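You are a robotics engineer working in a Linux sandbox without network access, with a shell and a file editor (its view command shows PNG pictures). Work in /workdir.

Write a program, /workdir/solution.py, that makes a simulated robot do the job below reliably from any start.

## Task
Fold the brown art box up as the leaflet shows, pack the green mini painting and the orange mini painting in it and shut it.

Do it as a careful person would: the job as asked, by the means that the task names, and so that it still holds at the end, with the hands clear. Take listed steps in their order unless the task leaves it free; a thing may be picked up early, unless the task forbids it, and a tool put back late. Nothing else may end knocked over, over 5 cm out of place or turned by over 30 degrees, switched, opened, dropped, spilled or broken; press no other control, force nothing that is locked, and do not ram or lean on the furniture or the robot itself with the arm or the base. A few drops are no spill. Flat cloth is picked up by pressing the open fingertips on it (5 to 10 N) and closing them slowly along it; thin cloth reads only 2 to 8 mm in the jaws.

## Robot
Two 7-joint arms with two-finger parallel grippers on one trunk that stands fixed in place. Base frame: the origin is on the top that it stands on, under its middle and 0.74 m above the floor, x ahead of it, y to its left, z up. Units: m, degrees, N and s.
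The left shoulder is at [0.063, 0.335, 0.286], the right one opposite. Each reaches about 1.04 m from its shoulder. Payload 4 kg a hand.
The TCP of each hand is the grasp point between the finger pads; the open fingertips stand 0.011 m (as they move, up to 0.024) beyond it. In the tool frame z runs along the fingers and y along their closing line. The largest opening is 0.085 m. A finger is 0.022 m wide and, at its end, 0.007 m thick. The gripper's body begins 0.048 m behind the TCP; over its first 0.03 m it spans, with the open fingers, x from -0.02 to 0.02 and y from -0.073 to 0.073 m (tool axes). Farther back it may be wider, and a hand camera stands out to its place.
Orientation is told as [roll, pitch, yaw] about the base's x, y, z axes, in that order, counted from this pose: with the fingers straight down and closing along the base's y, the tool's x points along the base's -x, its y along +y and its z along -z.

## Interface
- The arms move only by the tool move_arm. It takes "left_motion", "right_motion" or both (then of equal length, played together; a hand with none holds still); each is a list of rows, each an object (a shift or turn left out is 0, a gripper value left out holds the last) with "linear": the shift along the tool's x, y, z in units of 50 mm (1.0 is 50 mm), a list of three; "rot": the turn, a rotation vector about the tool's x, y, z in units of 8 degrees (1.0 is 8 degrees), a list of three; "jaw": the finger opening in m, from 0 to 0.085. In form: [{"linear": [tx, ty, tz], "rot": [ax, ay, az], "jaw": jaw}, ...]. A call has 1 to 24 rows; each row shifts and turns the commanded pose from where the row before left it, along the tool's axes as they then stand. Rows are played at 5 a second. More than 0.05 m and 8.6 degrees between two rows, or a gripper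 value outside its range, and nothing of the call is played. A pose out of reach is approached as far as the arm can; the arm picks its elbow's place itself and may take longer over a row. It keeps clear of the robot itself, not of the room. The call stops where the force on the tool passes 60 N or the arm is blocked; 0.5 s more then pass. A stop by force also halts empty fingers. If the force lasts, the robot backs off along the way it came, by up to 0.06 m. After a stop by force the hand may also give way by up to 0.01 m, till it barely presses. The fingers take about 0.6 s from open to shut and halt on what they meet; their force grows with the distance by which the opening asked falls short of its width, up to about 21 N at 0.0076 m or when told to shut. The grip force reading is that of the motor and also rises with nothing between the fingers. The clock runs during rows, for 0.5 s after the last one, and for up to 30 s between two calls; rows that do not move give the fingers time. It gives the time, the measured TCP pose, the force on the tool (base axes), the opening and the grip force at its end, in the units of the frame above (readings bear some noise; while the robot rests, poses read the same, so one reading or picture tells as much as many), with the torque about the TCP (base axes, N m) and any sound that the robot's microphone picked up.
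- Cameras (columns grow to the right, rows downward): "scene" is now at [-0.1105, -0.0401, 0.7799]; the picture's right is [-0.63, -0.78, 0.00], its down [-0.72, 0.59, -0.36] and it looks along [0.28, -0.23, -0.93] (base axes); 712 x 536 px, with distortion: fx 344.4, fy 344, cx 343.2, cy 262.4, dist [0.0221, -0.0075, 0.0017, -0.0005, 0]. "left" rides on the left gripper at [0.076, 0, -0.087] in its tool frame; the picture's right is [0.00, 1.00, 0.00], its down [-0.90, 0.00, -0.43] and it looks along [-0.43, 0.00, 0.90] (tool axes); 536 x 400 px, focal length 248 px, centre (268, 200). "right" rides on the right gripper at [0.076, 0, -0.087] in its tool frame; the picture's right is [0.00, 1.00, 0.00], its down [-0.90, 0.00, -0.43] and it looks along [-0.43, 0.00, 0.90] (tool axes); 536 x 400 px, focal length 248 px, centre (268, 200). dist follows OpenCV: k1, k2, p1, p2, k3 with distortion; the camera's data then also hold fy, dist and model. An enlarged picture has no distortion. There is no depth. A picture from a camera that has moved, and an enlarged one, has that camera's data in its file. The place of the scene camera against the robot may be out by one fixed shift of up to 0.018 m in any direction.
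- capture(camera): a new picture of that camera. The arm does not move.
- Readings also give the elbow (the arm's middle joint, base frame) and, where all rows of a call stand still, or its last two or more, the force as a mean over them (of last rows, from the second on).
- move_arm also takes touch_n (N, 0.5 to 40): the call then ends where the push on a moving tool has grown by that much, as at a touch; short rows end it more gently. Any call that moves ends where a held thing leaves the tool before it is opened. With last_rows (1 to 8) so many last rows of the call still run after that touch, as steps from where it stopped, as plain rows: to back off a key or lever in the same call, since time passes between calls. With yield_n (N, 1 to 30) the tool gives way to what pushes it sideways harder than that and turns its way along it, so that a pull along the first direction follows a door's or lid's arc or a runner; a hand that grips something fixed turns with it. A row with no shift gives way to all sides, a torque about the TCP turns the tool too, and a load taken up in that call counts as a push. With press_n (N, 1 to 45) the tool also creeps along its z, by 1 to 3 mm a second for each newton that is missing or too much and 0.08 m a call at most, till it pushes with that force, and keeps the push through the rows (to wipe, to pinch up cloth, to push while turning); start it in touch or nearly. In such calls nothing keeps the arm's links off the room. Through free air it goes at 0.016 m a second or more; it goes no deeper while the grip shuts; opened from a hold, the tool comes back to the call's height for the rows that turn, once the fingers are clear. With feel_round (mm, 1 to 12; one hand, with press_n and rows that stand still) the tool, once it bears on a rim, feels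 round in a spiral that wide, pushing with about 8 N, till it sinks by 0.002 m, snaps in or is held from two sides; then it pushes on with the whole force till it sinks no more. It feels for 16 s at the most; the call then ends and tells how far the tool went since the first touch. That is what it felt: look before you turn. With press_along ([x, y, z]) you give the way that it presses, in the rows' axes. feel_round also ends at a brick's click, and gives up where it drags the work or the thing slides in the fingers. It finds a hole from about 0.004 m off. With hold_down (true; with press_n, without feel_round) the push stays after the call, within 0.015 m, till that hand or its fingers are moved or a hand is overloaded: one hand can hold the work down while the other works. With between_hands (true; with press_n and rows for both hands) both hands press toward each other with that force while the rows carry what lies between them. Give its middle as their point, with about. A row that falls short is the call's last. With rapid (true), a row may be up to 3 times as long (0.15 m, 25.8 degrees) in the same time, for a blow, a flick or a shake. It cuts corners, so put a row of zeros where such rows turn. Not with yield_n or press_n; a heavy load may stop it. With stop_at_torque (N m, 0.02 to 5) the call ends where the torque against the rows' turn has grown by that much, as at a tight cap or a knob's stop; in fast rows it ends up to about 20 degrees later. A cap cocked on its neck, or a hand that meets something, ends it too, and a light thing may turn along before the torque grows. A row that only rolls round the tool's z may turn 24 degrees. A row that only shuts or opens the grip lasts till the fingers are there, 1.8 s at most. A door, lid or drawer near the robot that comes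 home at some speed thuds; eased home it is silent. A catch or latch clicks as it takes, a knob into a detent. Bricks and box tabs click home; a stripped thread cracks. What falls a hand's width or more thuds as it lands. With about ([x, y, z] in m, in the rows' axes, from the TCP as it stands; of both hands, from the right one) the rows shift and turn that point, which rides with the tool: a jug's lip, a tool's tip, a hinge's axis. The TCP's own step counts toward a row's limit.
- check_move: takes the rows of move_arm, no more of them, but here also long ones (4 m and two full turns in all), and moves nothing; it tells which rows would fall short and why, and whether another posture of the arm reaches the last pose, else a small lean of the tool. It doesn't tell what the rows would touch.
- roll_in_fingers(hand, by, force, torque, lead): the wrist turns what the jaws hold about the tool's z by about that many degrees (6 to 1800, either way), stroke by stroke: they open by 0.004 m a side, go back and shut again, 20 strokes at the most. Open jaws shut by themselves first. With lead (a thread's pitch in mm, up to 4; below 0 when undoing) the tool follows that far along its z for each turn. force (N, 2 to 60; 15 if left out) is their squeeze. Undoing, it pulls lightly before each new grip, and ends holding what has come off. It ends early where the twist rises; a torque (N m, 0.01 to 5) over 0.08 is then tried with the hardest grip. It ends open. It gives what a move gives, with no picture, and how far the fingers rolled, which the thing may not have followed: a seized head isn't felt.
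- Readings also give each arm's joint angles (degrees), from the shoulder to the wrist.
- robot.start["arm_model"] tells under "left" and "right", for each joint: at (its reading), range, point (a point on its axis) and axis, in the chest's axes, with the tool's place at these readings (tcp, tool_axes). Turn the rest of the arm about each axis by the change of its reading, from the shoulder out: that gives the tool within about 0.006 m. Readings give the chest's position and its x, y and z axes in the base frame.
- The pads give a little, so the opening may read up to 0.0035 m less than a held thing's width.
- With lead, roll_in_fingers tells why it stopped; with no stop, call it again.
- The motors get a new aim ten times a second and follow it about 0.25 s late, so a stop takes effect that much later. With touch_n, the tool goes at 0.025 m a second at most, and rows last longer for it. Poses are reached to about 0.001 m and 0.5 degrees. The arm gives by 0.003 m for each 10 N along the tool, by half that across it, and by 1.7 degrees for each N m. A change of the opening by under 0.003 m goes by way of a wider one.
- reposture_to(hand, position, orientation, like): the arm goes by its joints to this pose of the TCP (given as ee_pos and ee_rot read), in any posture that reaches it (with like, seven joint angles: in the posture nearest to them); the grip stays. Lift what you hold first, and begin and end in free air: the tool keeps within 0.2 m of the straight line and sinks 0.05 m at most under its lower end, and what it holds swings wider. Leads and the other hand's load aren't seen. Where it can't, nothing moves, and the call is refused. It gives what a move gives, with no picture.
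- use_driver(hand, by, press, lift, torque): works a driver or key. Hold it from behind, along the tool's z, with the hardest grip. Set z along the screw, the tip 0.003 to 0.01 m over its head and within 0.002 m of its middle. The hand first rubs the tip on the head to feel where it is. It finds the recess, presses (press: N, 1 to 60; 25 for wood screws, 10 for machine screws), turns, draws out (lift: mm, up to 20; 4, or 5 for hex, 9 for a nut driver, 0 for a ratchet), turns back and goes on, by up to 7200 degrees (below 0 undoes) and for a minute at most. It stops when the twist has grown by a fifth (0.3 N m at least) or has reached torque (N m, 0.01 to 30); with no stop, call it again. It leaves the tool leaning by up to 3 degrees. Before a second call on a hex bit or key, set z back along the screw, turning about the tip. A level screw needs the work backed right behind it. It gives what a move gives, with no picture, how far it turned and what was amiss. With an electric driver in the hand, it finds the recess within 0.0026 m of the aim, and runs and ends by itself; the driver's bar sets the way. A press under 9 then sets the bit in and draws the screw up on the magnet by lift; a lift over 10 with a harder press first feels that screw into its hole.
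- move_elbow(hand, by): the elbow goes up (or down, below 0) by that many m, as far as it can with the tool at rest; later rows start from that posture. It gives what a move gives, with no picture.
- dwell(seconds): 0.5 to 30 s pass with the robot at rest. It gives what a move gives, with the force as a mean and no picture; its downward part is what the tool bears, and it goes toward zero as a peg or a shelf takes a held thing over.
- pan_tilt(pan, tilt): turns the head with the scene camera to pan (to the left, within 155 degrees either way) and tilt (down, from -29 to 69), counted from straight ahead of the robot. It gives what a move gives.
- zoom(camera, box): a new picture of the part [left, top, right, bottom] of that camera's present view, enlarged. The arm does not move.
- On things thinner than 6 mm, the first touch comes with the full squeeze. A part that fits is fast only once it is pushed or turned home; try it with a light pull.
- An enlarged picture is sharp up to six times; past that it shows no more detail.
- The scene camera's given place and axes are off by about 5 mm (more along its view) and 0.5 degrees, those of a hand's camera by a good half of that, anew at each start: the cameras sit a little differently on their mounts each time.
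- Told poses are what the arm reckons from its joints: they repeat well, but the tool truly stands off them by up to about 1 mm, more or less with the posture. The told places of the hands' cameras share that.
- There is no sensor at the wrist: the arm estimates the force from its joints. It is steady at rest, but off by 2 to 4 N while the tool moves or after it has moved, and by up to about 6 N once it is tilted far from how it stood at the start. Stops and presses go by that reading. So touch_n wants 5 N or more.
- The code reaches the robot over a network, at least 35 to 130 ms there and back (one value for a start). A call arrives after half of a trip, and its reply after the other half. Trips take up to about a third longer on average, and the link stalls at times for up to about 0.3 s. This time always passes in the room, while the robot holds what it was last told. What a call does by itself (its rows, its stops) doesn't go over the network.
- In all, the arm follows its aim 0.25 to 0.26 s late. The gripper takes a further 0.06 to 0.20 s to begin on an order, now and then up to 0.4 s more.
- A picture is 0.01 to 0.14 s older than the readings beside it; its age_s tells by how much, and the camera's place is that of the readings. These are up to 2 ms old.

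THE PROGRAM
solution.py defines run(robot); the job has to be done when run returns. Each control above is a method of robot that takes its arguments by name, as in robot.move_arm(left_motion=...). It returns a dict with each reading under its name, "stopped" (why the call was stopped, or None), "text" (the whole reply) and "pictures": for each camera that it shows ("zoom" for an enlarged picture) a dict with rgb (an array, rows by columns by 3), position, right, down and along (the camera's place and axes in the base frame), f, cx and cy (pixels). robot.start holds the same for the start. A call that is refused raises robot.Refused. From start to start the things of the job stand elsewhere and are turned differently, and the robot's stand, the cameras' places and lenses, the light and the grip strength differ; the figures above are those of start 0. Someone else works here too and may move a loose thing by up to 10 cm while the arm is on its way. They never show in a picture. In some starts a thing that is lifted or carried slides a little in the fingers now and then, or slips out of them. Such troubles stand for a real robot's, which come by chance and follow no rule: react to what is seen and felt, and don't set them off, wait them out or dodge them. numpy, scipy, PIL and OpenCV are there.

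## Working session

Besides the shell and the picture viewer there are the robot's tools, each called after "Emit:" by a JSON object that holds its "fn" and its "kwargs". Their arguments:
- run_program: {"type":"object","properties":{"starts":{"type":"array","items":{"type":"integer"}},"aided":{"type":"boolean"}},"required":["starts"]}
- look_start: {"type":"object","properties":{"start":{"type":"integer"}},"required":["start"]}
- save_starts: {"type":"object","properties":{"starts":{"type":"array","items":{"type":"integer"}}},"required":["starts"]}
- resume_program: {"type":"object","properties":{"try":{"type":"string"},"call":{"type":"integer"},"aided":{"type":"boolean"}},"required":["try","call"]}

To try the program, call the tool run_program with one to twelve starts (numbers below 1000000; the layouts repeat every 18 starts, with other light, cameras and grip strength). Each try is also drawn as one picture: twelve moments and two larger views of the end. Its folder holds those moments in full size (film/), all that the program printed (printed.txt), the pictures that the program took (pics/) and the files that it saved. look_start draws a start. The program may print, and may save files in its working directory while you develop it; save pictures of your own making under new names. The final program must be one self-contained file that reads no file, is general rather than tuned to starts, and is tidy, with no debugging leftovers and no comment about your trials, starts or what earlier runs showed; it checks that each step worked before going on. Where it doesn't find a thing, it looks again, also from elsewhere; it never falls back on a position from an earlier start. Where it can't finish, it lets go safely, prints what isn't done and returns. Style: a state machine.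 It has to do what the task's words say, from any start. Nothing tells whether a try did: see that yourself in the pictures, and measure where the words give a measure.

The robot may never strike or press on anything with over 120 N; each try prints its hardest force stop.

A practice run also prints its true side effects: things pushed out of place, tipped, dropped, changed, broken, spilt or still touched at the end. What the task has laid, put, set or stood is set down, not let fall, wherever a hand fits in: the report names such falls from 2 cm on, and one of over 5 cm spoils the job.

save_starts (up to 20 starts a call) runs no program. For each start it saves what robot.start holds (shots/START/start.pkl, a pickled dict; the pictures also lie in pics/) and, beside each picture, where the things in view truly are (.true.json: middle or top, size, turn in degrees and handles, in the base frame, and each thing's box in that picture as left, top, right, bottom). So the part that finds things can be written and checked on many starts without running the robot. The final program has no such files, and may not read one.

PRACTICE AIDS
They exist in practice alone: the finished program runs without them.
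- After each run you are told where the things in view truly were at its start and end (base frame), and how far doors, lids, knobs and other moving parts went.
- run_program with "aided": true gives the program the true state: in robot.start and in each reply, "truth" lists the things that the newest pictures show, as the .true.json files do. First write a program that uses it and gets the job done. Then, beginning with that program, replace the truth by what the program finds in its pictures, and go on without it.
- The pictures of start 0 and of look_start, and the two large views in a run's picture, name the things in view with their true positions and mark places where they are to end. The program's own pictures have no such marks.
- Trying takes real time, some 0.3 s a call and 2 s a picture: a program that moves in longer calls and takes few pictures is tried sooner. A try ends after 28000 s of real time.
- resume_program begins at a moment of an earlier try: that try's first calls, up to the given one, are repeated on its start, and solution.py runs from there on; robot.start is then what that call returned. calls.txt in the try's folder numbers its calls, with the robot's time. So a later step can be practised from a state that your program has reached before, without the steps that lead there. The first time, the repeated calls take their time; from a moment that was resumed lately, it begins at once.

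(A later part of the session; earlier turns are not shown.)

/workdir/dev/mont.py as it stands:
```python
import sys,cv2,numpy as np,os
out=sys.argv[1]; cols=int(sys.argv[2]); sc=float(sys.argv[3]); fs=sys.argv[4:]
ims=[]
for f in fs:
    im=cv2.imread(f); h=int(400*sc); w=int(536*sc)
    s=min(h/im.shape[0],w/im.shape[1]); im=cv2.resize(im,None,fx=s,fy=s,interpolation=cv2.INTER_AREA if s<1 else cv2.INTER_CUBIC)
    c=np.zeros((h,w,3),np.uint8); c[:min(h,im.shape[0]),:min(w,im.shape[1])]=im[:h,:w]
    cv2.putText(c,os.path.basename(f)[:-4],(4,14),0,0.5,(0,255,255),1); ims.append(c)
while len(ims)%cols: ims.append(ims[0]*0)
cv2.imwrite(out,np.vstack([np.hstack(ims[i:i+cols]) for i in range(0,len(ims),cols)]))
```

Emit:
{"fn": "run_program", "kwargs": {"starts": [0,4,9,15,11,13], "aided": true}}

```text
start 0: the program ran to its end; ended at 35 s after 22 calls; force stops 0; side effects: none; picture: runs/040_start0/film.png
truly, at the start (base frame, m): brown art box middle [0.232, -0.256, 0.002], turned 114.0 degrees; green mini painting middle [0.256, -0.433, 0.008], turned 68.0 degrees; brown art box inside top [0.23, -0.257, 0.003], turned 114.0 degrees; orange mini painting middle [0.205, -0.031, 0.008], turned 145.0 degrees; brown art box left front ear middle [0.354, -0.309, 0.002], turned to -0.0 degrees (shut 90.0, open 0.0); brown art box left side middle [0.272, -0.346, 0.002], turned to 0.0 degrees (shut 90.0, open 0.0); brown art box inner wall middle [0.358, -0.201, 0.002], turned to 0.0 degrees (shut 90.0, open 0.0); brown art box wall top middle [0.336, -0.21, 0.002], turned to -0.0 degrees (shut 90.0, open 0.0); brown art box left back ear middle [0.191, -0.381, 0.002], turned to 0.0 degrees (shut 90.0, open 0.0); brown art box right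 front ear middle [0.275, -0.13, 0.002], turned to -0.0 degrees (shut 90.0, open 0.0); brown art box front wall middle [0.313, -0.22, 0.002], turned to -0.0 degrees (shut 90.0, open 0.0)
truly, at the end (base frame, m): brown art box middle [0.232, -0.256, 0.002], turned 114.0 degrees; green mini painting middle [0.256, -0.433, 0.008], turned 68.0 degrees; brown art box inside top [0.23, -0.257, 0.003], turned 114.0 degrees; orange mini painting middle [0.205, -0.031, 0.008], turned 145.0 degrees; yellow t-shirt middle [0.244, 0.263, 0.022], its own corners (two of the hem, then the upper outer ends) [[0.294, 0.286, 0.003], [0.24, 0.257, 0.002], [0.212, 0.325, 0.001], [0.288, 0.148, 0.002]], the middle of its top edge [0.199, 0.228, 0.002], 22% lying open; brown art box left front ear middle [0.354, -0.309, 0.002], turned to -0.0 degrees (shut 90.0, open 0.0); brown art box left side middle [0.272, -0.346, 0.002], turned to 0.0 degrees (shut 90.0, open 0.0); brown art box left back ear middle [0.191, -0.381, 0.002], turned to 0.0 degrees (shut 90.0, open 0.0); brown art box left lid wing middle [0.108, -0.407, 0.002], turned to 0.0 degrees (shut 90.0, open 0.0); brown art box front wall middle [0.313, -0.22, 0.002], turned to -0.0 degrees (shut 90.0, open 0.0); brown art box wall top middle [0.336, -0.21, 0.002], turned to -0.0 degrees (shut 90.0, open 0.0); brown art box inner wall middle [0.358, -0.201, 0.002], turned to 0.0 degrees (shut 90.0, open 0.0)
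truly, parts that move: brown art box left front ear turns from 90 (shut) to 0 (open) degrees: -0 at the start, -0 to -0 on the way, -0 at the end; brown art box left side turns from 90 (shut) to 0 (open) degrees: 0 at the start, 0 to 0 on the way, 0 at the end; brown art box inner wall turns from 90 (shut) to 0 (open) degrees: 0 at the start, 0 to 0 on the way, 0 at the end; brown art box wall top turns from 90 (shut) to 0 (open) degrees: -0 at the start, -0 to -0 on the way, -0 at the end; brown art box left back ear turns from 90 (shut) to 0 (open) degrees: 0 at the start, 0 to 0 on the way, 0 at the end; brown art box right front ear turns from 90 (shut) to 0 (open) degrees: -0 at the start, -0 to -0 on the way, -0 at the end; brown art box front wall turns from 90 (shut) to 0 (open) degrees: -0 at the start, -0 to -0 on the way, -0 at the end; brown art box right side turns from 90 (shut) to 0 (open) degrees: 0 at the start, 0 to 0 on the way, 0 at the end
{'position': array([-0.1, -0. ,  0.8]), 'right': array([-0.6, -0.8,  0. ]), 'down': array([-0.7,  0.6, -0.4]), 'along': array([ 0.3, -0.2, -0.9]), 'f': 344.4, 'cx': 343.2, 'cy': 262.4, 'fy': 344.0, 'dist': array([ 0., -0.,  0., -0.,  0.]), 'model': 'radial', 'age_s': 0.051, 'rgb': 'ndarray'}
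-90  box 232,-256,24 t0 [-1.3 -0.2 -0.1] [-4.6, -3.5, -21.0, 125.0, -1.2, 58.1, -105.7]
90  box 232,-256,24 t0 [-1.2 -0.2 -0.6] [5.3, -3.4, -11.6, 125.2, -0.7, 58.1, 73.8]
every row is in reach
green right 0 15 (256.0, -433.0) mm, -22.0 degrees -> (256.0, -433.0) mm, -22.0 degrees [-15.0, 20.4, 14.3, 129.7, -4.2, 45.8, 10.8]
orange right 0 0 (205.0, -31.0) mm, 55.0 degrees -> (205.0, -31.0) mm, 55.0 degrees [50.6, 22.6, -17.0, 123.3, 11.3, 35.6, -20.5]
34.9

start 4: the program ran to its end; ended at 44 s after 22 calls; force stops 0; side effects: none; picture: runs/040_start4/film.png
truly, at the start (base frame, m): brown art box middle [0.243, -0.319, 0.002], turned 72.0 degrees; green mini painting middle [0.038, -0.551, 0.008], turned -78.0 degrees; brown art box inside top [0.242, -0.319, 0.003], turned 72.0 degrees; orange mini painting middle [0.253, -0.12, 0.008], turned -68.0 degrees; brown art box left front ear middle [0.299, -0.44, 0.002], turned to -0.0 degrees (shut 90.0, open 0.0); brown art box inner wall middle [0.375, -0.361, 0.002], turned to 0.0 degrees (shut 90.0, open 0.0); brown art box wall top middle [0.351, -0.354, 0.002], turned to -0.0 degrees (shut 90.0, open 0.0); brown art box front wall middle [0.327, -0.346, 0.002], turned to -0.0 degrees (shut 90.0, open 0.0); yellow t-shirt middle [0.244, 0.163, 0.022], its own corners (two of the hem, then the upper outer ends) [[0.294, 0.186, 0.003], [0.24, 0.157, 0.002], [0.212, 0.225, 0.001], [0.288, 0.048, 0.002]], the middle of its top edge [0.199, 0.128, 0.002], 22% lying open; brown art box right side middle [0.274, -0.226, 0.002], turned to 0.0 degrees (shut 90.0, open 0.0); brown art box right front ear middle [0.359, -0.254, 0.002], turned to -0.0 degrees (shut 90.0, open 0.0); brown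 art box right back ear middle [0.19, -0.199, 0.002], turned to 0.0 degrees (shut 90.0, open 0.0); brown art box left side middle [0.213, -0.413, 0.002], turned to 0.0 degrees (shut 90.0, open 0.0); brown art box right lid wing middle [0.105, -0.182, 0.002], turned to 0.0 degrees (shut 90.0, open 0.0); brown art box back wall middle [0.159, -0.292, 0.002], turned to -0.0 degrees (shut 90.0, open 0.0)
truly, at the end (base frame, m): brown art box middle [0.243, -0.319, 0.002], turned 72.0 degrees; green mini painting middle [0.038, -0.551, 0.008], turned -78.0 degrees; brown art box inside top [0.242, -0.319, 0.003], turned 72.0 degrees; orange mini painting middle [0.253, -0.12, 0.008], turned -68.0 degrees; brown art box left front ear middle [0.299, -0.44, 0.002], turned to -0.0 degrees (shut 90.0, open 0.0); brown art box inner wall middle [0.375, -0.361, 0.002], turned to 0.0 degrees (shut 90.0, open 0.0); brown art box wall top middle [0.351, -0.354, 0.002], turned to -0.0 degrees (shut 90.0, open 0.0); brown art box front wall middle [0.327, -0.346, 0.002], turned to -0.0 degrees (shut 90.0, open 0.0); yellow t-shirt middle [0.244, 0.163, 0.022], its own corners (two of the hem, then the upper outer ends) [[0.294, 0.186, 0.003], [0.24, 0.157, 0.002], [0.212, 0.225, 0.001], [0.288, 0.048, 0.002]], the middle of its top edge [0.199, 0.128, 0.002], 22% lying open; brown art box left side middle [0.213, -0.413, 0.002], turned to 0.0 degrees (shut 90.0, open 0.0); brown art box right front ear middle [0.359, -0.254, 0.002], turned to -0.0 degrees (shut 90.0, open 0.0); brown art box left back ear middle [0.13, -0.386, 0.002], turned to 0.0 degrees (shut 90.0, open 0.0); brown art box right side middle [0.274, -0.226, 0.002], turned to 0.0 degrees (shut 90.0, open 0.0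)
truly, parts that move: brown art box left front ear turns from 90 (shut) to 0 (open) degrees: -0 at the start, -0 to -0 on the way, -0 at the end; brown art box inner wall turns from 90 (shut) to 0 (open) degrees: 0 at the start, 0 to 0 on the way, 0 at the end; brown art box wall top turns from 90 (shut) to 0 (open) degrees: -0 at the start, -0 to -0 on the way, -0 at the end; brown art box front wall turns from 90 (shut) to 0 (open) degrees: -0 at the start, -0 to -0 on the way, -0 at the end; brown art box right side turns from 90 (shut) to 0 (open) degrees: 0 at the start, 0 to 0 on the way, 0 at the end; brown art box right front ear turns from 90 (shut) to 0 (open) degrees: -0 at the start, -0 to -0 on the way, -0 at the end; brown art box right back ear turns from 90 (shut) to 0 (open) degrees: 0 at the start, 0 to 0 on the way, 0 at the end; brown art box left side turns from 90 (shut) to 0 (open) degrees: 0 at the start, 0 to 0 on the way, 0 at the end
{'position': array([-0.1, -0.1,  0.8]), 'right': array([-0.7, -0.7,  0. ]), 'down': array([-0.6,  0.6, -0.6]), 'along': array([ 0.4, -0.4, -0.8]), 'f': 311.4, 'cx': 343.2, 'cy': 262.4, 'fy': 311.1, 'dist': array([ 0., -0.,  0., -0.,  0.]), 'model': 'radial', 'age_s': 0.051, 'rgb': 'ndarray'}
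-90  box 243,-319,-18 t0 [-0.8 -0.6  0.1] [-5.8, -5.2, -7.6, 126.6, -0.5, 58.5, -91.8]
90  box 243,-319,-18 t0 [-0.5 -0.3  1. ] [8.0, -5.5, 5.0, 126.8, 0.7, 58.7, 86.7]
every row is in reach
green right 0 15 (38.0, -551.0) mm, -168.0 degrees -> (38.0, -551.0) mm, -168.0 degrees [-64.6, 25.3, 64.2, 138.1, -42.0, 52.0, -6.5]
orange right 0 0 (253.0, -120.0) mm, -158.0 degrees -> (253.0, -120.0) mm, -158.0 degrees [26.6, 19.0, -25.7, 131.2, 15.4, 32.7, 138.2]
44.4

start 9: the program ran to its end; ended at 32 s after 17 calls; force stops 0; side effects: none; picture: runs/040_start9/film.png
truly, at the start (base frame, m): brown art box middle [0.291, -0.361, 0.002], turned 62.0 degrees; green mini painting middle [0.15, -0.565, 0.008], turned 8.0 degrees; brown art box inside top [0.289, -0.36, 0.003], turned 62.0 degrees; orange mini painting middle [0.303, -0.125, 0.008], turned 18.0 degrees; yellow t-shirt middle [0.294, 0.113, 0.022], its own corners (two of the hem, then the upper outer ends) [[0.344, 0.136, 0.003], [0.29, 0.107, 0.002], [0.262, 0.175, 0.001], [0.338, -0.002, 0.002]], the middle of its top edge [0.249, 0.078, 0.002], 22% lying open; brown art box right front ear middle [0.417, -0.317, 0.002], turned to -0.0 degrees (shut 90.0, open 0.0); brown art box right side middle [0.337, -0.274, 0.002], turned to 0.0 degrees (shut 90.0, open 0.0); box leaflet middle [-0.128, -0.375, 0.133], turned 90.0 degrees; brown art box left back ear middle [0.167, -0.406, 0.002], turned to 0.0 degrees (shut 90.0, open 0.0); brown art box left side middle [0.244, -0.447, 0.002], turned to 0.0 degrees (shut 90.0, open 0.0); brown art box right back ear middle [0.26, -0.233, 0.002], turned to 0.0 degrees (shut 90.0, open 0.0)
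truly, at the end (base frame, m): brown art box middle [0.291, -0.361, 0.002], turned 62.0 degrees; green mini painting middle [0.15, -0.565, 0.008], turned 8.0 degrees; brown art box inside top [0.289, -0.36, 0.003], turned 62.0 degrees; orange mini painting middle [0.303, -0.125, 0.008], turned 18.0 degrees; brown art box left front ear middle [0.324, -0.49, 0.002], turned to -0.0 degrees (shut 90.0, open 0.0); brown art box inner wall middle [0.412, -0.426, 0.002], turned to 0.0 degrees (shut 90.0, open 0.0); brown art box wall top middle [0.39, -0.414, 0.002], turned to -0.0 degrees (shut 90.0, open 0.0); brown art box front wall middle [0.368, -0.402, 0.002], turned to -0.0 degrees (shut 90.0, open 0.0); brown art box left side middle [0.244, -0.447, 0.002], turned to 0.0 degrees (shut 90.0, open 0.0); brown art box right front ear middle [0.417, -0.317, 0.002], turned to -0.0 degrees (shut 90.0, open 0.0); yellow t-shirt middle [0.294, 0.113, 0.022], its own corners (two of the hem, then the upper outer ends) [[0.344, 0.136, 0.003], [0.29, 0.107, 0.002], [0.262, 0.175, 0.001], [0.338, -0.002, 0.002]], the middle of its top edge [0.249, 0.078, 0.002], 22% lying open; brown art box left back ear middle [0.167, -0.406, 0.002], turned to 0.0 degrees (shut 90.0, open 0.0); brown art box right side middle [0.337, -0.274, 0.002], turned to 0.0 degrees (shut 90.0, open 0.0); brown art box back wall middle [0.213, -0.319, 0.002], turned to -0.0 degrees (shut 90.0, open 0.0); brown art box right back ear middle [0.26, -0.233, 0.002], turned to 0.0 degrees (shut 90.0, open 0.0)
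truly, parts that move: brown art box right front ear turns from 90 (shut) to 0 (open) degrees: -0 at the start, -0 to -0 on the way, -0 at the end; brown art box right side turns from 90 (shut) to 0 (open) degrees: 0 at the start, 0 to 0 on the way, 0 at the end; brown art box left back ear turns from 90 (shut) to 0 (open) degrees: 0 at the start, 0 to 0 on the way, 0 at the end; brown art box left side turns from 90 (shut) to 0 (open) degrees: 0 at the start, 0 to 0 on the way, 0 at the end; brown art box right back ear turns from 90 (shut) to 0 (open) degrees: 0 at the start, 0 to 0 on the way, 0 at the end; brown art box left front ear turns from 90 (shut) to 0 (open) degrees: -0 at the start, -0 to -0 on the way, -0 at the end; brown art box inner wall turns from 90 (shut) to 0 (open) degrees: 0 at the start, 0 to 0 on the way, 0 at the end; brown art box wall top turns from 90 (shut) to 0 (open) degrees: -0 at the start, -0 to -0 on the way, -0 at the end
{'position': array([-0.1, -0. ,  0.8]), 'right': array([-0.6, -0.8,  0. ]), 'down': array([-0.7,  0.6, -0.5]), 'along': array([ 0.3, -0.3, -0.9]), 'f': 313.6, 'cx': 343.2, 'cy': 262.4, 'fy': 313.2, 'dist': array([ 0., -0.,  0., -0.,  0.]), 'model': 'radial', 'age_s': 0.104, 'rgb': 'ndarray'}
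-90  box 291,-361,-28 t0 [-0.7 -0.2 -0.6] [-43.1, -4.9, -32.1, 125.8, -2.9, 58.2, -77.4]
90  box 291,-361,-28 t0 [-0.4  0.4 -0.2] [-32.1, -4.7, -22.3, 125.9, -2.0, 58.4, 101.4]
every row is in reach
green right 0 0 (150.0, -565.0) mm, -82.0 degrees -> (150.0, -565.0) mm, -82.0 degrees [-54.6, 13.6, 17.9, 137.8, -8.7, 29.5, -2.2]
orange right 0 0 (303.0, -125.0) mm, -72.0 degrees -> (303.0, -125.0) mm, -72.0 degrees [36.1, 20.0, -4.8, 126.3, 3.1, 33.6, -115.4]
32.1

start 15: the program ran to its end; ended at 35 s after 19 calls; force stops 0; side effects: none; picture: runs/040_start15/film.png
truly, at the start (base frame, m): brown art box middle [0.262, -0.5, 0.002], turned 73.0 degrees; green mini painting middle [0.131, -0.662, 0.008], turned -2.0 degrees; brown art box inside top [0.261, -0.5, 0.003], turned 73.0 degrees; orange mini painting middle [0.203, -0.21, 0.008], turned -63.0 degrees; brown art box left back ear middle [0.15, -0.568, 0.002], turned to 0.0 degrees (shut 90.0, open 0.0); brown art box left side middle [0.233, -0.594, 0.002], turned to 0.0 degrees (shut 90.0, open 0.0); brown art box left lid wing middle [0.07, -0.533, 0.002], turned to 0.0 degrees (shut 90.0, open 0.0); yellow t-shirt middle [0.294, 0.013, 0.022], its own corners (two of the hem, then the upper outer ends) [[0.344, 0.036, 0.003], [0.29, 0.007, 0.002], [0.262, 0.075, 0.001], [0.338, -0.102, 0.002]], the middle of its top edge [0.249, -0.022, 0.002], 22% lying open; brown art box left front ear middle [0.319, -0.621, 0.002], turned to -0.0 degrees (shut 90.0, open 0.0); box leaflet middle [-0.128, -0.475, 0.133], turned 90.0 degrees
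truly, at the end (base frame, m): brown art box middle [0.262, -0.5, 0.002], turned 73.0 degrees; green mini painting middle [0.131, -0.662, 0.008], turned -2.0 degrees; brown art box inside top [0.261, -0.5, 0.003], turned 73.0 degrees; orange mini painting middle [0.203, -0.21, 0.008], turned -63.0 degrees; brown art box inner wall middle [0.394, -0.542, 0.002], turned to 0.0 degrees (shut 90.0, open 0.0); brown art box wall top middle [0.37, -0.534, 0.002], turned to -0.0 degrees (shut 90.0, open 0.0); brown art box front wall middle [0.347, -0.527, 0.002], turned to -0.0 degrees (shut 90.0, open 0.0); brown art box left front ear middle [0.319, -0.621, 0.002], turned to -0.0 degrees (shut 90.0, open 0.0); brown art box right front ear middle [0.378, -0.434, 0.002], turned to -0.0 degrees (shut 90.0, open 0.0); brown art box left side middle [0.233, -0.594, 0.002], turned to 0.0 degrees (shut 90.0, open 0.0); brown art box right side middle [0.292, -0.407, 0.002], turned to 0.0 degrees (shut 90.0, open 0.0); brown art box back wall middle [0.178, -0.474, 0.002], turned to -0.0 degrees (shut 90.0, open 0.0); brown art box left back ear middle [0.15, -0.568, 0.002], turned to 0.0 degrees (shut 90.0, open 0.0); brown art box right back ear middle [0.208, -0.381, 0.002], turned to 0.0 degrees (shut 90.0, open 0.0); brown art box lid middle [0.099, -0.449, 0.002], turned to -0.0 degrees (shut 90.0, open 0.0); brown art box left lid wing middle [0.07, -0.533, 0.002], turned to 0.0 degrees (shut 90.0, open 0.0)
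truly, parts that move: brown art box left back ear turns from 90 (shut) to 0 (open) degrees: 0 at the start, 0 to 0 on the way, 0 at the end; brown art box left side turns from 90 (shut) to 0 (open) degrees: 0 at the start, 0 to 0 on the way, 0 at the end; brown art box left lid wing turns from 90 (shut) to 0 (open) degrees: 0 at the start, 0 to 0 on the way, 0 at the end; brown art box left front ear turns from 90 (shut) to 0 (open) degrees: -0 at the start, -0 to -0 on the way, -0 at the end; brown art box inner wall turns from 90 (shut) to 0 (open) degrees: 0 at the start, 0 to 0 on the way, 0 at the end; brown art box wall top turns from 90 (shut) to 0 (open) degrees: -0 at the start, -0 to -0 on the way, -0 at the end; brown art box front wall turns from 90 (shut) to 0 (open) degrees: -0 at the start, -0 to -0 on the way, -0 at the end; brown art box right front ear turns from 90 (shut) to 0 (open) degrees: -0 at the start, -0 to -0 on the way, -0 at the end
{'position': array([-0.1, -0.1,  0.8]), 'right': array([-0.8, -0.5,  0. ]), 'down': array([-0.5,  0.7, -0.5]), 'along': array([ 0.3, -0.4, -0.9]), 'f': 301.8, 'cx': 343.2, 'cy': 262.4, 'fy': 301.5, 'dist': array([ 0., -0.,  0., -0.,  0.]), 'model': 'radial', 'age_s': 0.042, 'rgb': 'ndarray'}
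-90  box 262,-500,-17 t0 [-0.6  0.4  0.9] [-42.1, 2.7, -5.7, 118.9, 0.4, 58.6, -53.8]
90  box 262,-500,-17 t0 [-0.3  0.6  0.7] [-45.1, 2.6, -9.0, 119.1, 0.8, 58.2, 125.9]
every row is in reach
green right 0 0 (131.0, -662.0) mm, -92.0 degrees -> (131.0, -662.0) mm, -92.0 degrees [-57.2, 22.9, 27.1, 123.1, -16.6, 37.6, 3.8]
orange left 0 0 (203.0, -210.0) mm, -153.0 degrees -> (203.0, -210.0) mm, -153.0 degrees [69.4, 44.9, -10.4, 77.6, 8.7, 58.3, 71.6]
35.3

start 11: the program ran to its end; ended at 34 s after 33 calls; force stops 0; side effects: none; picture: runs/040_start11/film.png
truly, at the start (base frame, m): brown art box middle [0.245, -0.114, 0.002], turned 50.0 degrees; green mini painting middle [0.158, -0.295, 0.008], turned 11.0 degrees; brown art box inside top [0.243, -0.113, 0.003], turned 50.0 degrees; orange mini painting middle [0.271, 0.168, 0.008], turned 101.0 degrees; brown art box right side middle [0.308, -0.039, 0.002], turned to 0.0 degrees (shut 90.0, open 0.0); brown art box right front ear middle [0.377, -0.097, 0.002], turned to -0.0 degrees (shut 90.0, open 0.0); brown art box right back ear middle [0.24, 0.017, 0.002], turned to 0.0 degrees (shut 90.0, open 0.0); brown art box front wall middle [0.312, -0.171, 0.002], turned to -0.0 degrees (shut 90.0, open 0.0); brown art box wall top middle [0.331, -0.187, 0.002], turned to -0.0 degrees (shut 90.0, open 0.0); brown art box inner wall middle [0.35, -0.203, 0.002], turned to 0.0 degrees (shut 90.0, open 0.0); brown art box back wall middle [0.177, -0.058, 0.002], turned to -0.0 degrees (shut 90.0, open 0.0); brown art box right lid wing middle [0.168, 0.065, 0.002], turned to 0.0 degrees (shut 90.0, open 0.0); brown art box lid middle [0.113, -0.004, 0.002], turned to -0.0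 degrees (shut 90.0, open 0.0); brown art box left side middle [0.182, -0.19, 0.002], turned to 0.0 degrees (shut 90.0, open 0.0); brown art box left front ear middle [0.251, -0.247, 0.002], turned to -0.0 degrees (shut 90.0, open 0.0); brown art box left back ear middle [0.115, -0.133, 0.002], turned to 0.0 degrees (shut 90.0, open 0.0)
truly, at the end (base frame, m): brown art box middle [0.245, -0.114, 0.002], turned 50.0 degrees; green mini painting middle [0.158, -0.295, 0.008], turned 11.0 degrees; brown art box inside top [0.243, -0.113, 0.003], turned 50.0 degrees; orange mini painting middle [0.271, 0.168, 0.008], turned 101.0 degrees; yellow t-shirt middle [0.244, 0.363, 0.022], its own corners (two of the hem, then the upper outer ends) [[0.294, 0.386, 0.003], [0.24, 0.357, 0.002], [0.212, 0.425, 0.001], [0.288, 0.248, 0.002]], the middle of its top edge [0.199, 0.328, 0.002], 22% lying open; brown art box left front ear middle [0.251, -0.247, 0.002], turned to -0.0 degrees (shut 90.0, open 0.0); brown art box inner wall middle [0.35, -0.203, 0.002], turned to 0.0 degrees (shut 90.0, open 0.0)
truly, parts that move: brown art box right side turns from 90 (shut) to 0 (open) degrees: 0 at the start, 0 to 0 on the way, 0 at the end; brown art box right front ear turns from 90 (shut) to 0 (open) degrees: -0 at the start, -0 to -0 on the way, -0 at the end; brown art box right back ear turns from 90 (shut) to 0 (open) degrees: 0 at the start, 0 to 0 on the way, 0 at the end; brown art box front wall turns from 90 (shut) to 0 (open) degrees: -0 at the start, -0 to -0 on the way, -0 at the end; brown art box wall top turns from 90 (shut) to 0 (open) degrees: -0 at the start, -0 to -0 on the way, -0 at the end; brown art box inner wall turns from 90 (shut) to 0 (open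) degrees: 0 at the start, 0 to 0 on the way, 0 at the end; brown art box back wall turns from 90 (shut) to 0 (open) degrees: -0 at the start, -0 to -0 on the way, -0 at the end; brown art box right lid wing turns from 90 (shut) to 0 (open) degrees: 0 at the start, 0 to 0 on the way, 0 at the end
{'position': array([-0.1, -0. ,  0.8]), 'right': array([-0.4, -0.9,  0. ]), 'down': array([-0.8,  0.4, -0.4]), 'along': array([ 0.3, -0.1, -0.9]), 'f': 310.9, 'cx': 343.2, 'cy': 262.4, 'fy': 310.6, 'dist': array([ 0., -0.,  0., -0.,  0.]), 'model': 'radial', 'age_s': 0.052, 'rgb': 'ndarray'}
-90  box 245,-114,-40 t0 [-0.1 -0.  -0.6] [40.2, 6.5, -3.5, 115.0, 1.0, 58.4, -134.3]
90  box 245,-114,-40 t0 [ 0.2 -0.3 -0.4] [23.9, 7.4, -21.3, 114.4, 3.3, 58.6, 43.5]
green unreachable (158.0, -295.0) mm, -79.0 degrees
orange right 0 0 (271.0, 168.0) mm, 11.0 degrees -> (271.0, 168.0) mm, 11.0 degrees [67.7, 41.8, 1.5, 82.8, -1.1, 55.3, -54.9]
33.5

start 13: the program crashed; ended at 28 s after 15 calls; force stops 0; side effects: none; picture: runs/040_start13/film.png
truly, at the start (base frame, m): brown art box middle [0.2, -0.142, 0.002], turned 72.0 degrees; green mini painting middle [0.177, -0.335, 0.008], turned -49.0 degrees; brown art box inside top [0.198, -0.141, 0.003], turned 72.0 degrees; orange mini painting middle [0.204, 0.068, 0.008], turned -51.0 degrees; brown art box right front ear middle [0.316, -0.077, 0.002], turned to -0.0 degrees (shut 90.0, open 0.0); brown art box right side middle [0.231, -0.049, 0.002], turned to 0.0 degrees (shut 90.0, open 0.0); brown art box wall top middle [0.307, -0.177, 0.002], turned to -0.0 degrees (shut 90.0, open 0.0); brown art box inner wall middle [0.33, -0.185, 0.002], turned to 0.0 degrees (shut 90.0, open 0.0);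 brown art box front wall middle [0.284, -0.17, 0.002], turned to -0.0 degrees (shut 90.0, open 0.0); brown art box right back ear middle [0.147, -0.021, 0.002], turned to 0.0 degrees (shut 90.0, open 0.0); brown art box back wall middle [0.116, -0.114, 0.002], turned to -0.0 degrees (shut 90.0, open 0.0); brown art box left front ear middle [0.255, -0.263, 0.002], turned to -0.0 degrees (shut 90.0, open 0.0); brown art box left side middle [0.169, -0.235, 0.002], turned to 0.0 degrees (shut 90.0, open 0.0); brown art box right lid wing middle [0.062, -0.004, 0.002], turned to 0.0 degrees (shut 90.0, open 0.0); brown art box lid middle [0.037, -0.088, 0.002], turned to -0.0 degrees (shut 90.0, open 0.0); brown art box left back ear middle [0.086, -0.207, 0.002], turned to 0.0 degrees (shut 90.0, open 0.0)
truly, at the end (base frame, m): brown art box middle [0.2, -0.142, 0.002], turned 72.0 degrees; green mini painting middle [0.177, -0.335, 0.008], turned -49.0 degrees; brown art box inside top [0.198, -0.141, 0.003], turned 72.0 degrees; orange mini painting middle [0.204, 0.068, 0.008], turned -51.0 degrees; brown art box left side middle [0.169, -0.235, 0.002], turned to 0.0 degrees (shut 90.0, open 0.0); brown art box left front ear middle [0.255, -0.263, 0.002], turned to -0.0 degrees (shut 90.0, open 0.0); brown art box left back ear middle [0.086, -0.207, 0.002], turned to 0.0 degrees (shut 90.0, open 0.0); brown art box front wall middle [0.284, -0.17, 0.002], turned to -0.0 degrees (shut 90.0, open 0.0); brown art box wall top middle [0.307, -0.177, 0.002], turned to -0.0 degrees (shut 90.0, open 0.0); brown art box inner wall middle [0.33, -0.185, 0.002], turned to 0.0 degrees (shut 90.0, open 0.0); brown art box back wall middle [0.116, -0.114, 0.002], turned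 to -0.0 degrees (shut 90.0, open 0.0); brown art box left lid wing middle [0.007, -0.171, 0.002], turned to 0.0 degrees (shut 90.0, open 0.0); brown art box lid middle [0.037, -0.088, 0.002], turned to -0.0 degrees (shut 90.0, open 0.0); brown art box right front ear middle [0.316, -0.077, 0.002], turned to -0.0 degrees (shut 90.0, open 0.0); brown art box right side middle [0.231, -0.049, 0.002], turned to 0.0 degrees (shut 90.0, open 0.0); brown art box right back ear middle [0.147, -0.021, 0.002], turned to 0.0 degrees (shut 90.0, open 0.0)
truly, parts that move: brown art box right front ear turns from 90 (shut) to 0 (open) degrees: -0 at the start, -0 to -0 on the way, -0 at the end; brown art box right side turns from 90 (shut) to 0 (open) degrees: 0 at the start, 0 to 0 on the way, 0 at the end; brown art box wall top turns from 90 (shut) to 0 (open) degrees: -0 at the start, -0 to -0 on the way, -0 at the end; brown art box inner wall turns from 90 (shut) to 0 (open) degrees: 0 at the start, 0 to 0 on the way, 0 at the end; brown art box front wall turns from 90 (shut) to 0 (open) degrees: -0 at the start, -0 to -0 on the way, -0 at the end; brown art box right back ear turns from 90 (shut) to 0 (open) degrees: 0 at the start, 0 to 0 on the way, 0 at the end; brown art box back wall turns from 90 (shut) to 0 (open) degrees: -0 at the start, -0 to -0 on the way, -0 at the end; brown art box left front ear turns from 90 (shut) to 0 (open) degrees: -0 at the start, -0 to -0 on the way, -0 at the end
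{'position': array([-0.1, -0. ,  0.8]), 'right': array([-0.5, -0.8,  0. ]), 'down': array([-0.7,  0.5, -0.5]), 'along': array([ 0.4, -0.2, -0.9]), 'f': 375.8, 'cx': 343.2, 'cy': 262.4, 'fy': 375.4, 'dist': array([ 0., -0.,  0., -0.,  0.]), 'model': 'radial', 'age_s': 0.035, 'rgb': 'ndarray'}
-90  box 200,-142,-18 t0 [ 0.8  0.3 -0.7] [11.1, 5.9, -29.9, 116.6, 3.1, 58.5, -132.1]
90  box 200,-142,-18 t0 [ 0.8  0.3 -0.4] [-11.4, 9.3, -56.2, 116.3, 8.9, 58.8, 41.3]
   >> ['left hand out of reach, approached as far as the arm can: row 3 (row 3: the arm would meet the other arm; short by 0.01 m and 0.0 degrees)']
Traceback (most recent call last):
  File "solution.py", line 280, in run
    a.travel(150,**{h:g(100)}); s.tag=name; s.capture(camera=h); done=True
    ~~~~~~~~^^^^^^^^^^^^^^^^^^
  File "solution.py", line 213, in travel
    self.move({hand: self.route(hand, goal, height) for hand, goal in goals.items()})
    ~~~~~~~~~^^^^^^^^^^^^^^^^^^^^^^^^^^^^^^^^^^^^^^^^^^^^^^^^^^^^^^^^^^^^^^^^^^^^^^^^
  File "solution.py", line 179, in move
    raise Trouble(f"a move stopped: {why}")
<run_path>.Trouble: a move stopped: out of reach
```

```bash
cd /workdir; for d in $(ls -d runs/* | tail -6); do echo $d; cut -c1-400 $d/printed.txt | tail -n +2; done; head -1 $d/printed.txt; ls $d $d/pics
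```

```text
runs/040_start0
-90  box 232,-256,24 t0 [-1.3 -0.2 -0.1] [-4.6, -3.5, -21.0, 125.0, -1.2, 58.1, -105.7]
90  box 232,-256,24 t0 [-1.2 -0.2 -0.6] [5.3, -3.4, -11.6, 125.2, -0.7, 58.1, 73.8]
every row is in reach
green right 0 15 (256.0, -433.0) mm, -22.0 degrees -> (256.0, -433.0) mm, -22.0 degrees [-15.0, 20.4, 14.3, 129.7, -4.2, 45.8, 10.8]
orange right 0 0 (205.0, -31.0) mm, 55.0 degrees -> (205.0, -31.0) mm, 55.0 degrees [50.6, 22.6, -17.0, 123.3, 11.3, 35.6, -20.5]
34.9
runs/040_start11
-90  box 245,-114,-40 t0 [-0.1 -0.  -0.6] [40.2, 6.5, -3.5, 115.0, 1.0, 58.4, -134.3]
90  box 245,-114,-40 t0 [ 0.2 -0.3 -0.4] [23.9, 7.4, -21.3, 114.4, 3.3, 58.6, 43.5]
green unreachable (158.0, -295.0) mm, -79.0 degrees
orange right 0 0 (271.0, 168.0) mm, 11.0 degrees -> (271.0, 168.0) mm, 11.0 degrees [67.7, 41.8, 1.5, 82.8, -1.1, 55.3, -54.9]
33.5
runs/040_start13
-90  box 200,-142,-18 t0 [ 0.8  0.3 -0.7] [11.1, 5.9, -29.9, 116.6, 3.1, 58.5, -132.1]
90  box 200,-142,-18 t0 [ 0.8  0.3 -0.4] [-11.4, 9.3, -56.2, 116.3, 8.9, 58.8, 41.3]
   >> ['left hand out of reach, approached as far as the arm can: row 3 (row 3: the arm would meet the other arm; short by 0.01 m and 0.0 degrees)']
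Traceback (most recent call last):
  File "solution.py", line 280, in run
    a.travel(150,**{h:g(100)}); s.tag=name; s.capture(camera=h); done=True
    ~~~~~~~~^^^^^^^^^^^^^^^^^^
  File "solution.py", line 213, in travel
    self.move({hand: self.route(hand, goal, height) for hand, goal in goals.items()})
    ~~~~~~~~~^^^^^^^^^^^^^^^^^^^^^^^^^^^^^^^^^^^^^^^^^^^^^^^^^^^^^^^^^^^^^^^^^^^^^^^^
  File "solution.py", line 179, in move
    raise Trouble(f"a move stopped: {why}")
<run_path>.Trouble: a move stopped: out of reach
runs/040_start15
-90  box 262,-500,-17 t0 [-0.6  0.4  0.9] [-42.1, 2.7, -5.7, 118.9, 0.4, 58.6, -53.8]
90  box 262,-500,-17 t0 [-0.3  0.6  0.7] [-45.1, 2.6, -9.0, 119.1, 0.8, 58.2, 125.9]
every row is in reach
green right 0 0 (131.0, -662.0) mm, -92.0 degrees -> (131.0, -662.0) mm, -92.0 degrees [-57.2, 22.9, 27.1, 123.1, -16.6, 37.6, 3.8]
orange left 0 0 (203.0, -210.0) mm, -153.0 degrees -> (203.0, -210.0) mm, -153.0 degrees [69.4, 44.9, -10.4, 77.6, 8.7, 58.3, 71.6]
35.3
runs/040_start4
-90  box 243,-319,-18 t0 [-0.8 -0.6  0.1] [-5.8, -5.2, -7.6, 126.6, -0.5, 58.5, -91.8]
90  box 243,-319,-18 t0 [-0.5 -0.3  1. ] [8.0, -5.5, 5.0, 126.8, 0.7, 58.7, 86.7]
every row is in reach
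green right 0 15 (38.0, -551.0) mm, -168.0 degrees -> (38.0, -551.0) mm, -168.0 degrees [-64.6, 25.3, 64.2, 138.1, -42.0, 52.0, -6.5]
orange right 0 0 (253.0, -120.0) mm, -158.0 degrees -> (253.0, -120.0) mm, -158.0 degrees [26.6, 19.0, -25.7, 131.2, 15.4, 32.7, 138.2]
44.4
runs/040_start9
-90  box 291,-361,-28 t0 [-0.7 -0.2 -0.6] [-43.1, -4.9, -32.1, 125.8, -2.9, 58.2, -77.4]
90  box 291,-361,-28 t0 [-0.4  0.4 -0.2] [-32.1, -4.7, -22.3, 125.9, -2.0, 58.4, 101.4]
every row is in reach
green right 0 0 (150.0, -565.0) mm, -82.0 degrees -> (150.0, -565.0) mm, -82.0 degrees [-54.6, 13.6, 17.9, 137.8, -8.7, 29.5, -2.2]
orange right 0 0 (303.0, -125.0) mm, -72.0 degrees -> (303.0, -125.0) mm, -72.0 degrees [36.1, 20.0, -4.8, 126.3, 3.1, 33.6, -115.4]
32.1
{'position': array([-0.1, -0. ,  0.8]), 'right': array([-0.6, -0.8,  0. ]), 'down': array([-0.7,  0.6, -0.5]), 'along': array([ 0.3, -0.3, -0.9]), 'f': 313.6, 'cx': 343.2, 'cy': 262.4, 'fy': 313.2, 'dist': array([ 0., -0.,  0., -0.,  0.]), 'model': 'radial', 'age_s': 0.104, 'rgb': 'ndarray'}
runs/040_start9:
calls.txt
film
film.png
note_001.json
note_002.json
note_003.json
note_004.json
note_005.json
pics
printed.txt
solution.py

runs/040_start9/pics:
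000_left.json
000_left.png
000_right.json
000_right.png
000_scene.json
000_scene.png
003_scene.json
003_scene.png
005_right.json
005_right.png
008_right.json
008_right.png
014_right.json
014_right.png
020_right.json
020_right.png
```

```bash
cd /workdir; python3 dev/mont.py /tmp/m.png 3 1 $(for s in 0 9 15; do ls runs/040_start$s/pics/*.png | grep -v 000_ | grep -v scene | sed -n '1p;3p;4p'; done)
```

```text
(no output)
```

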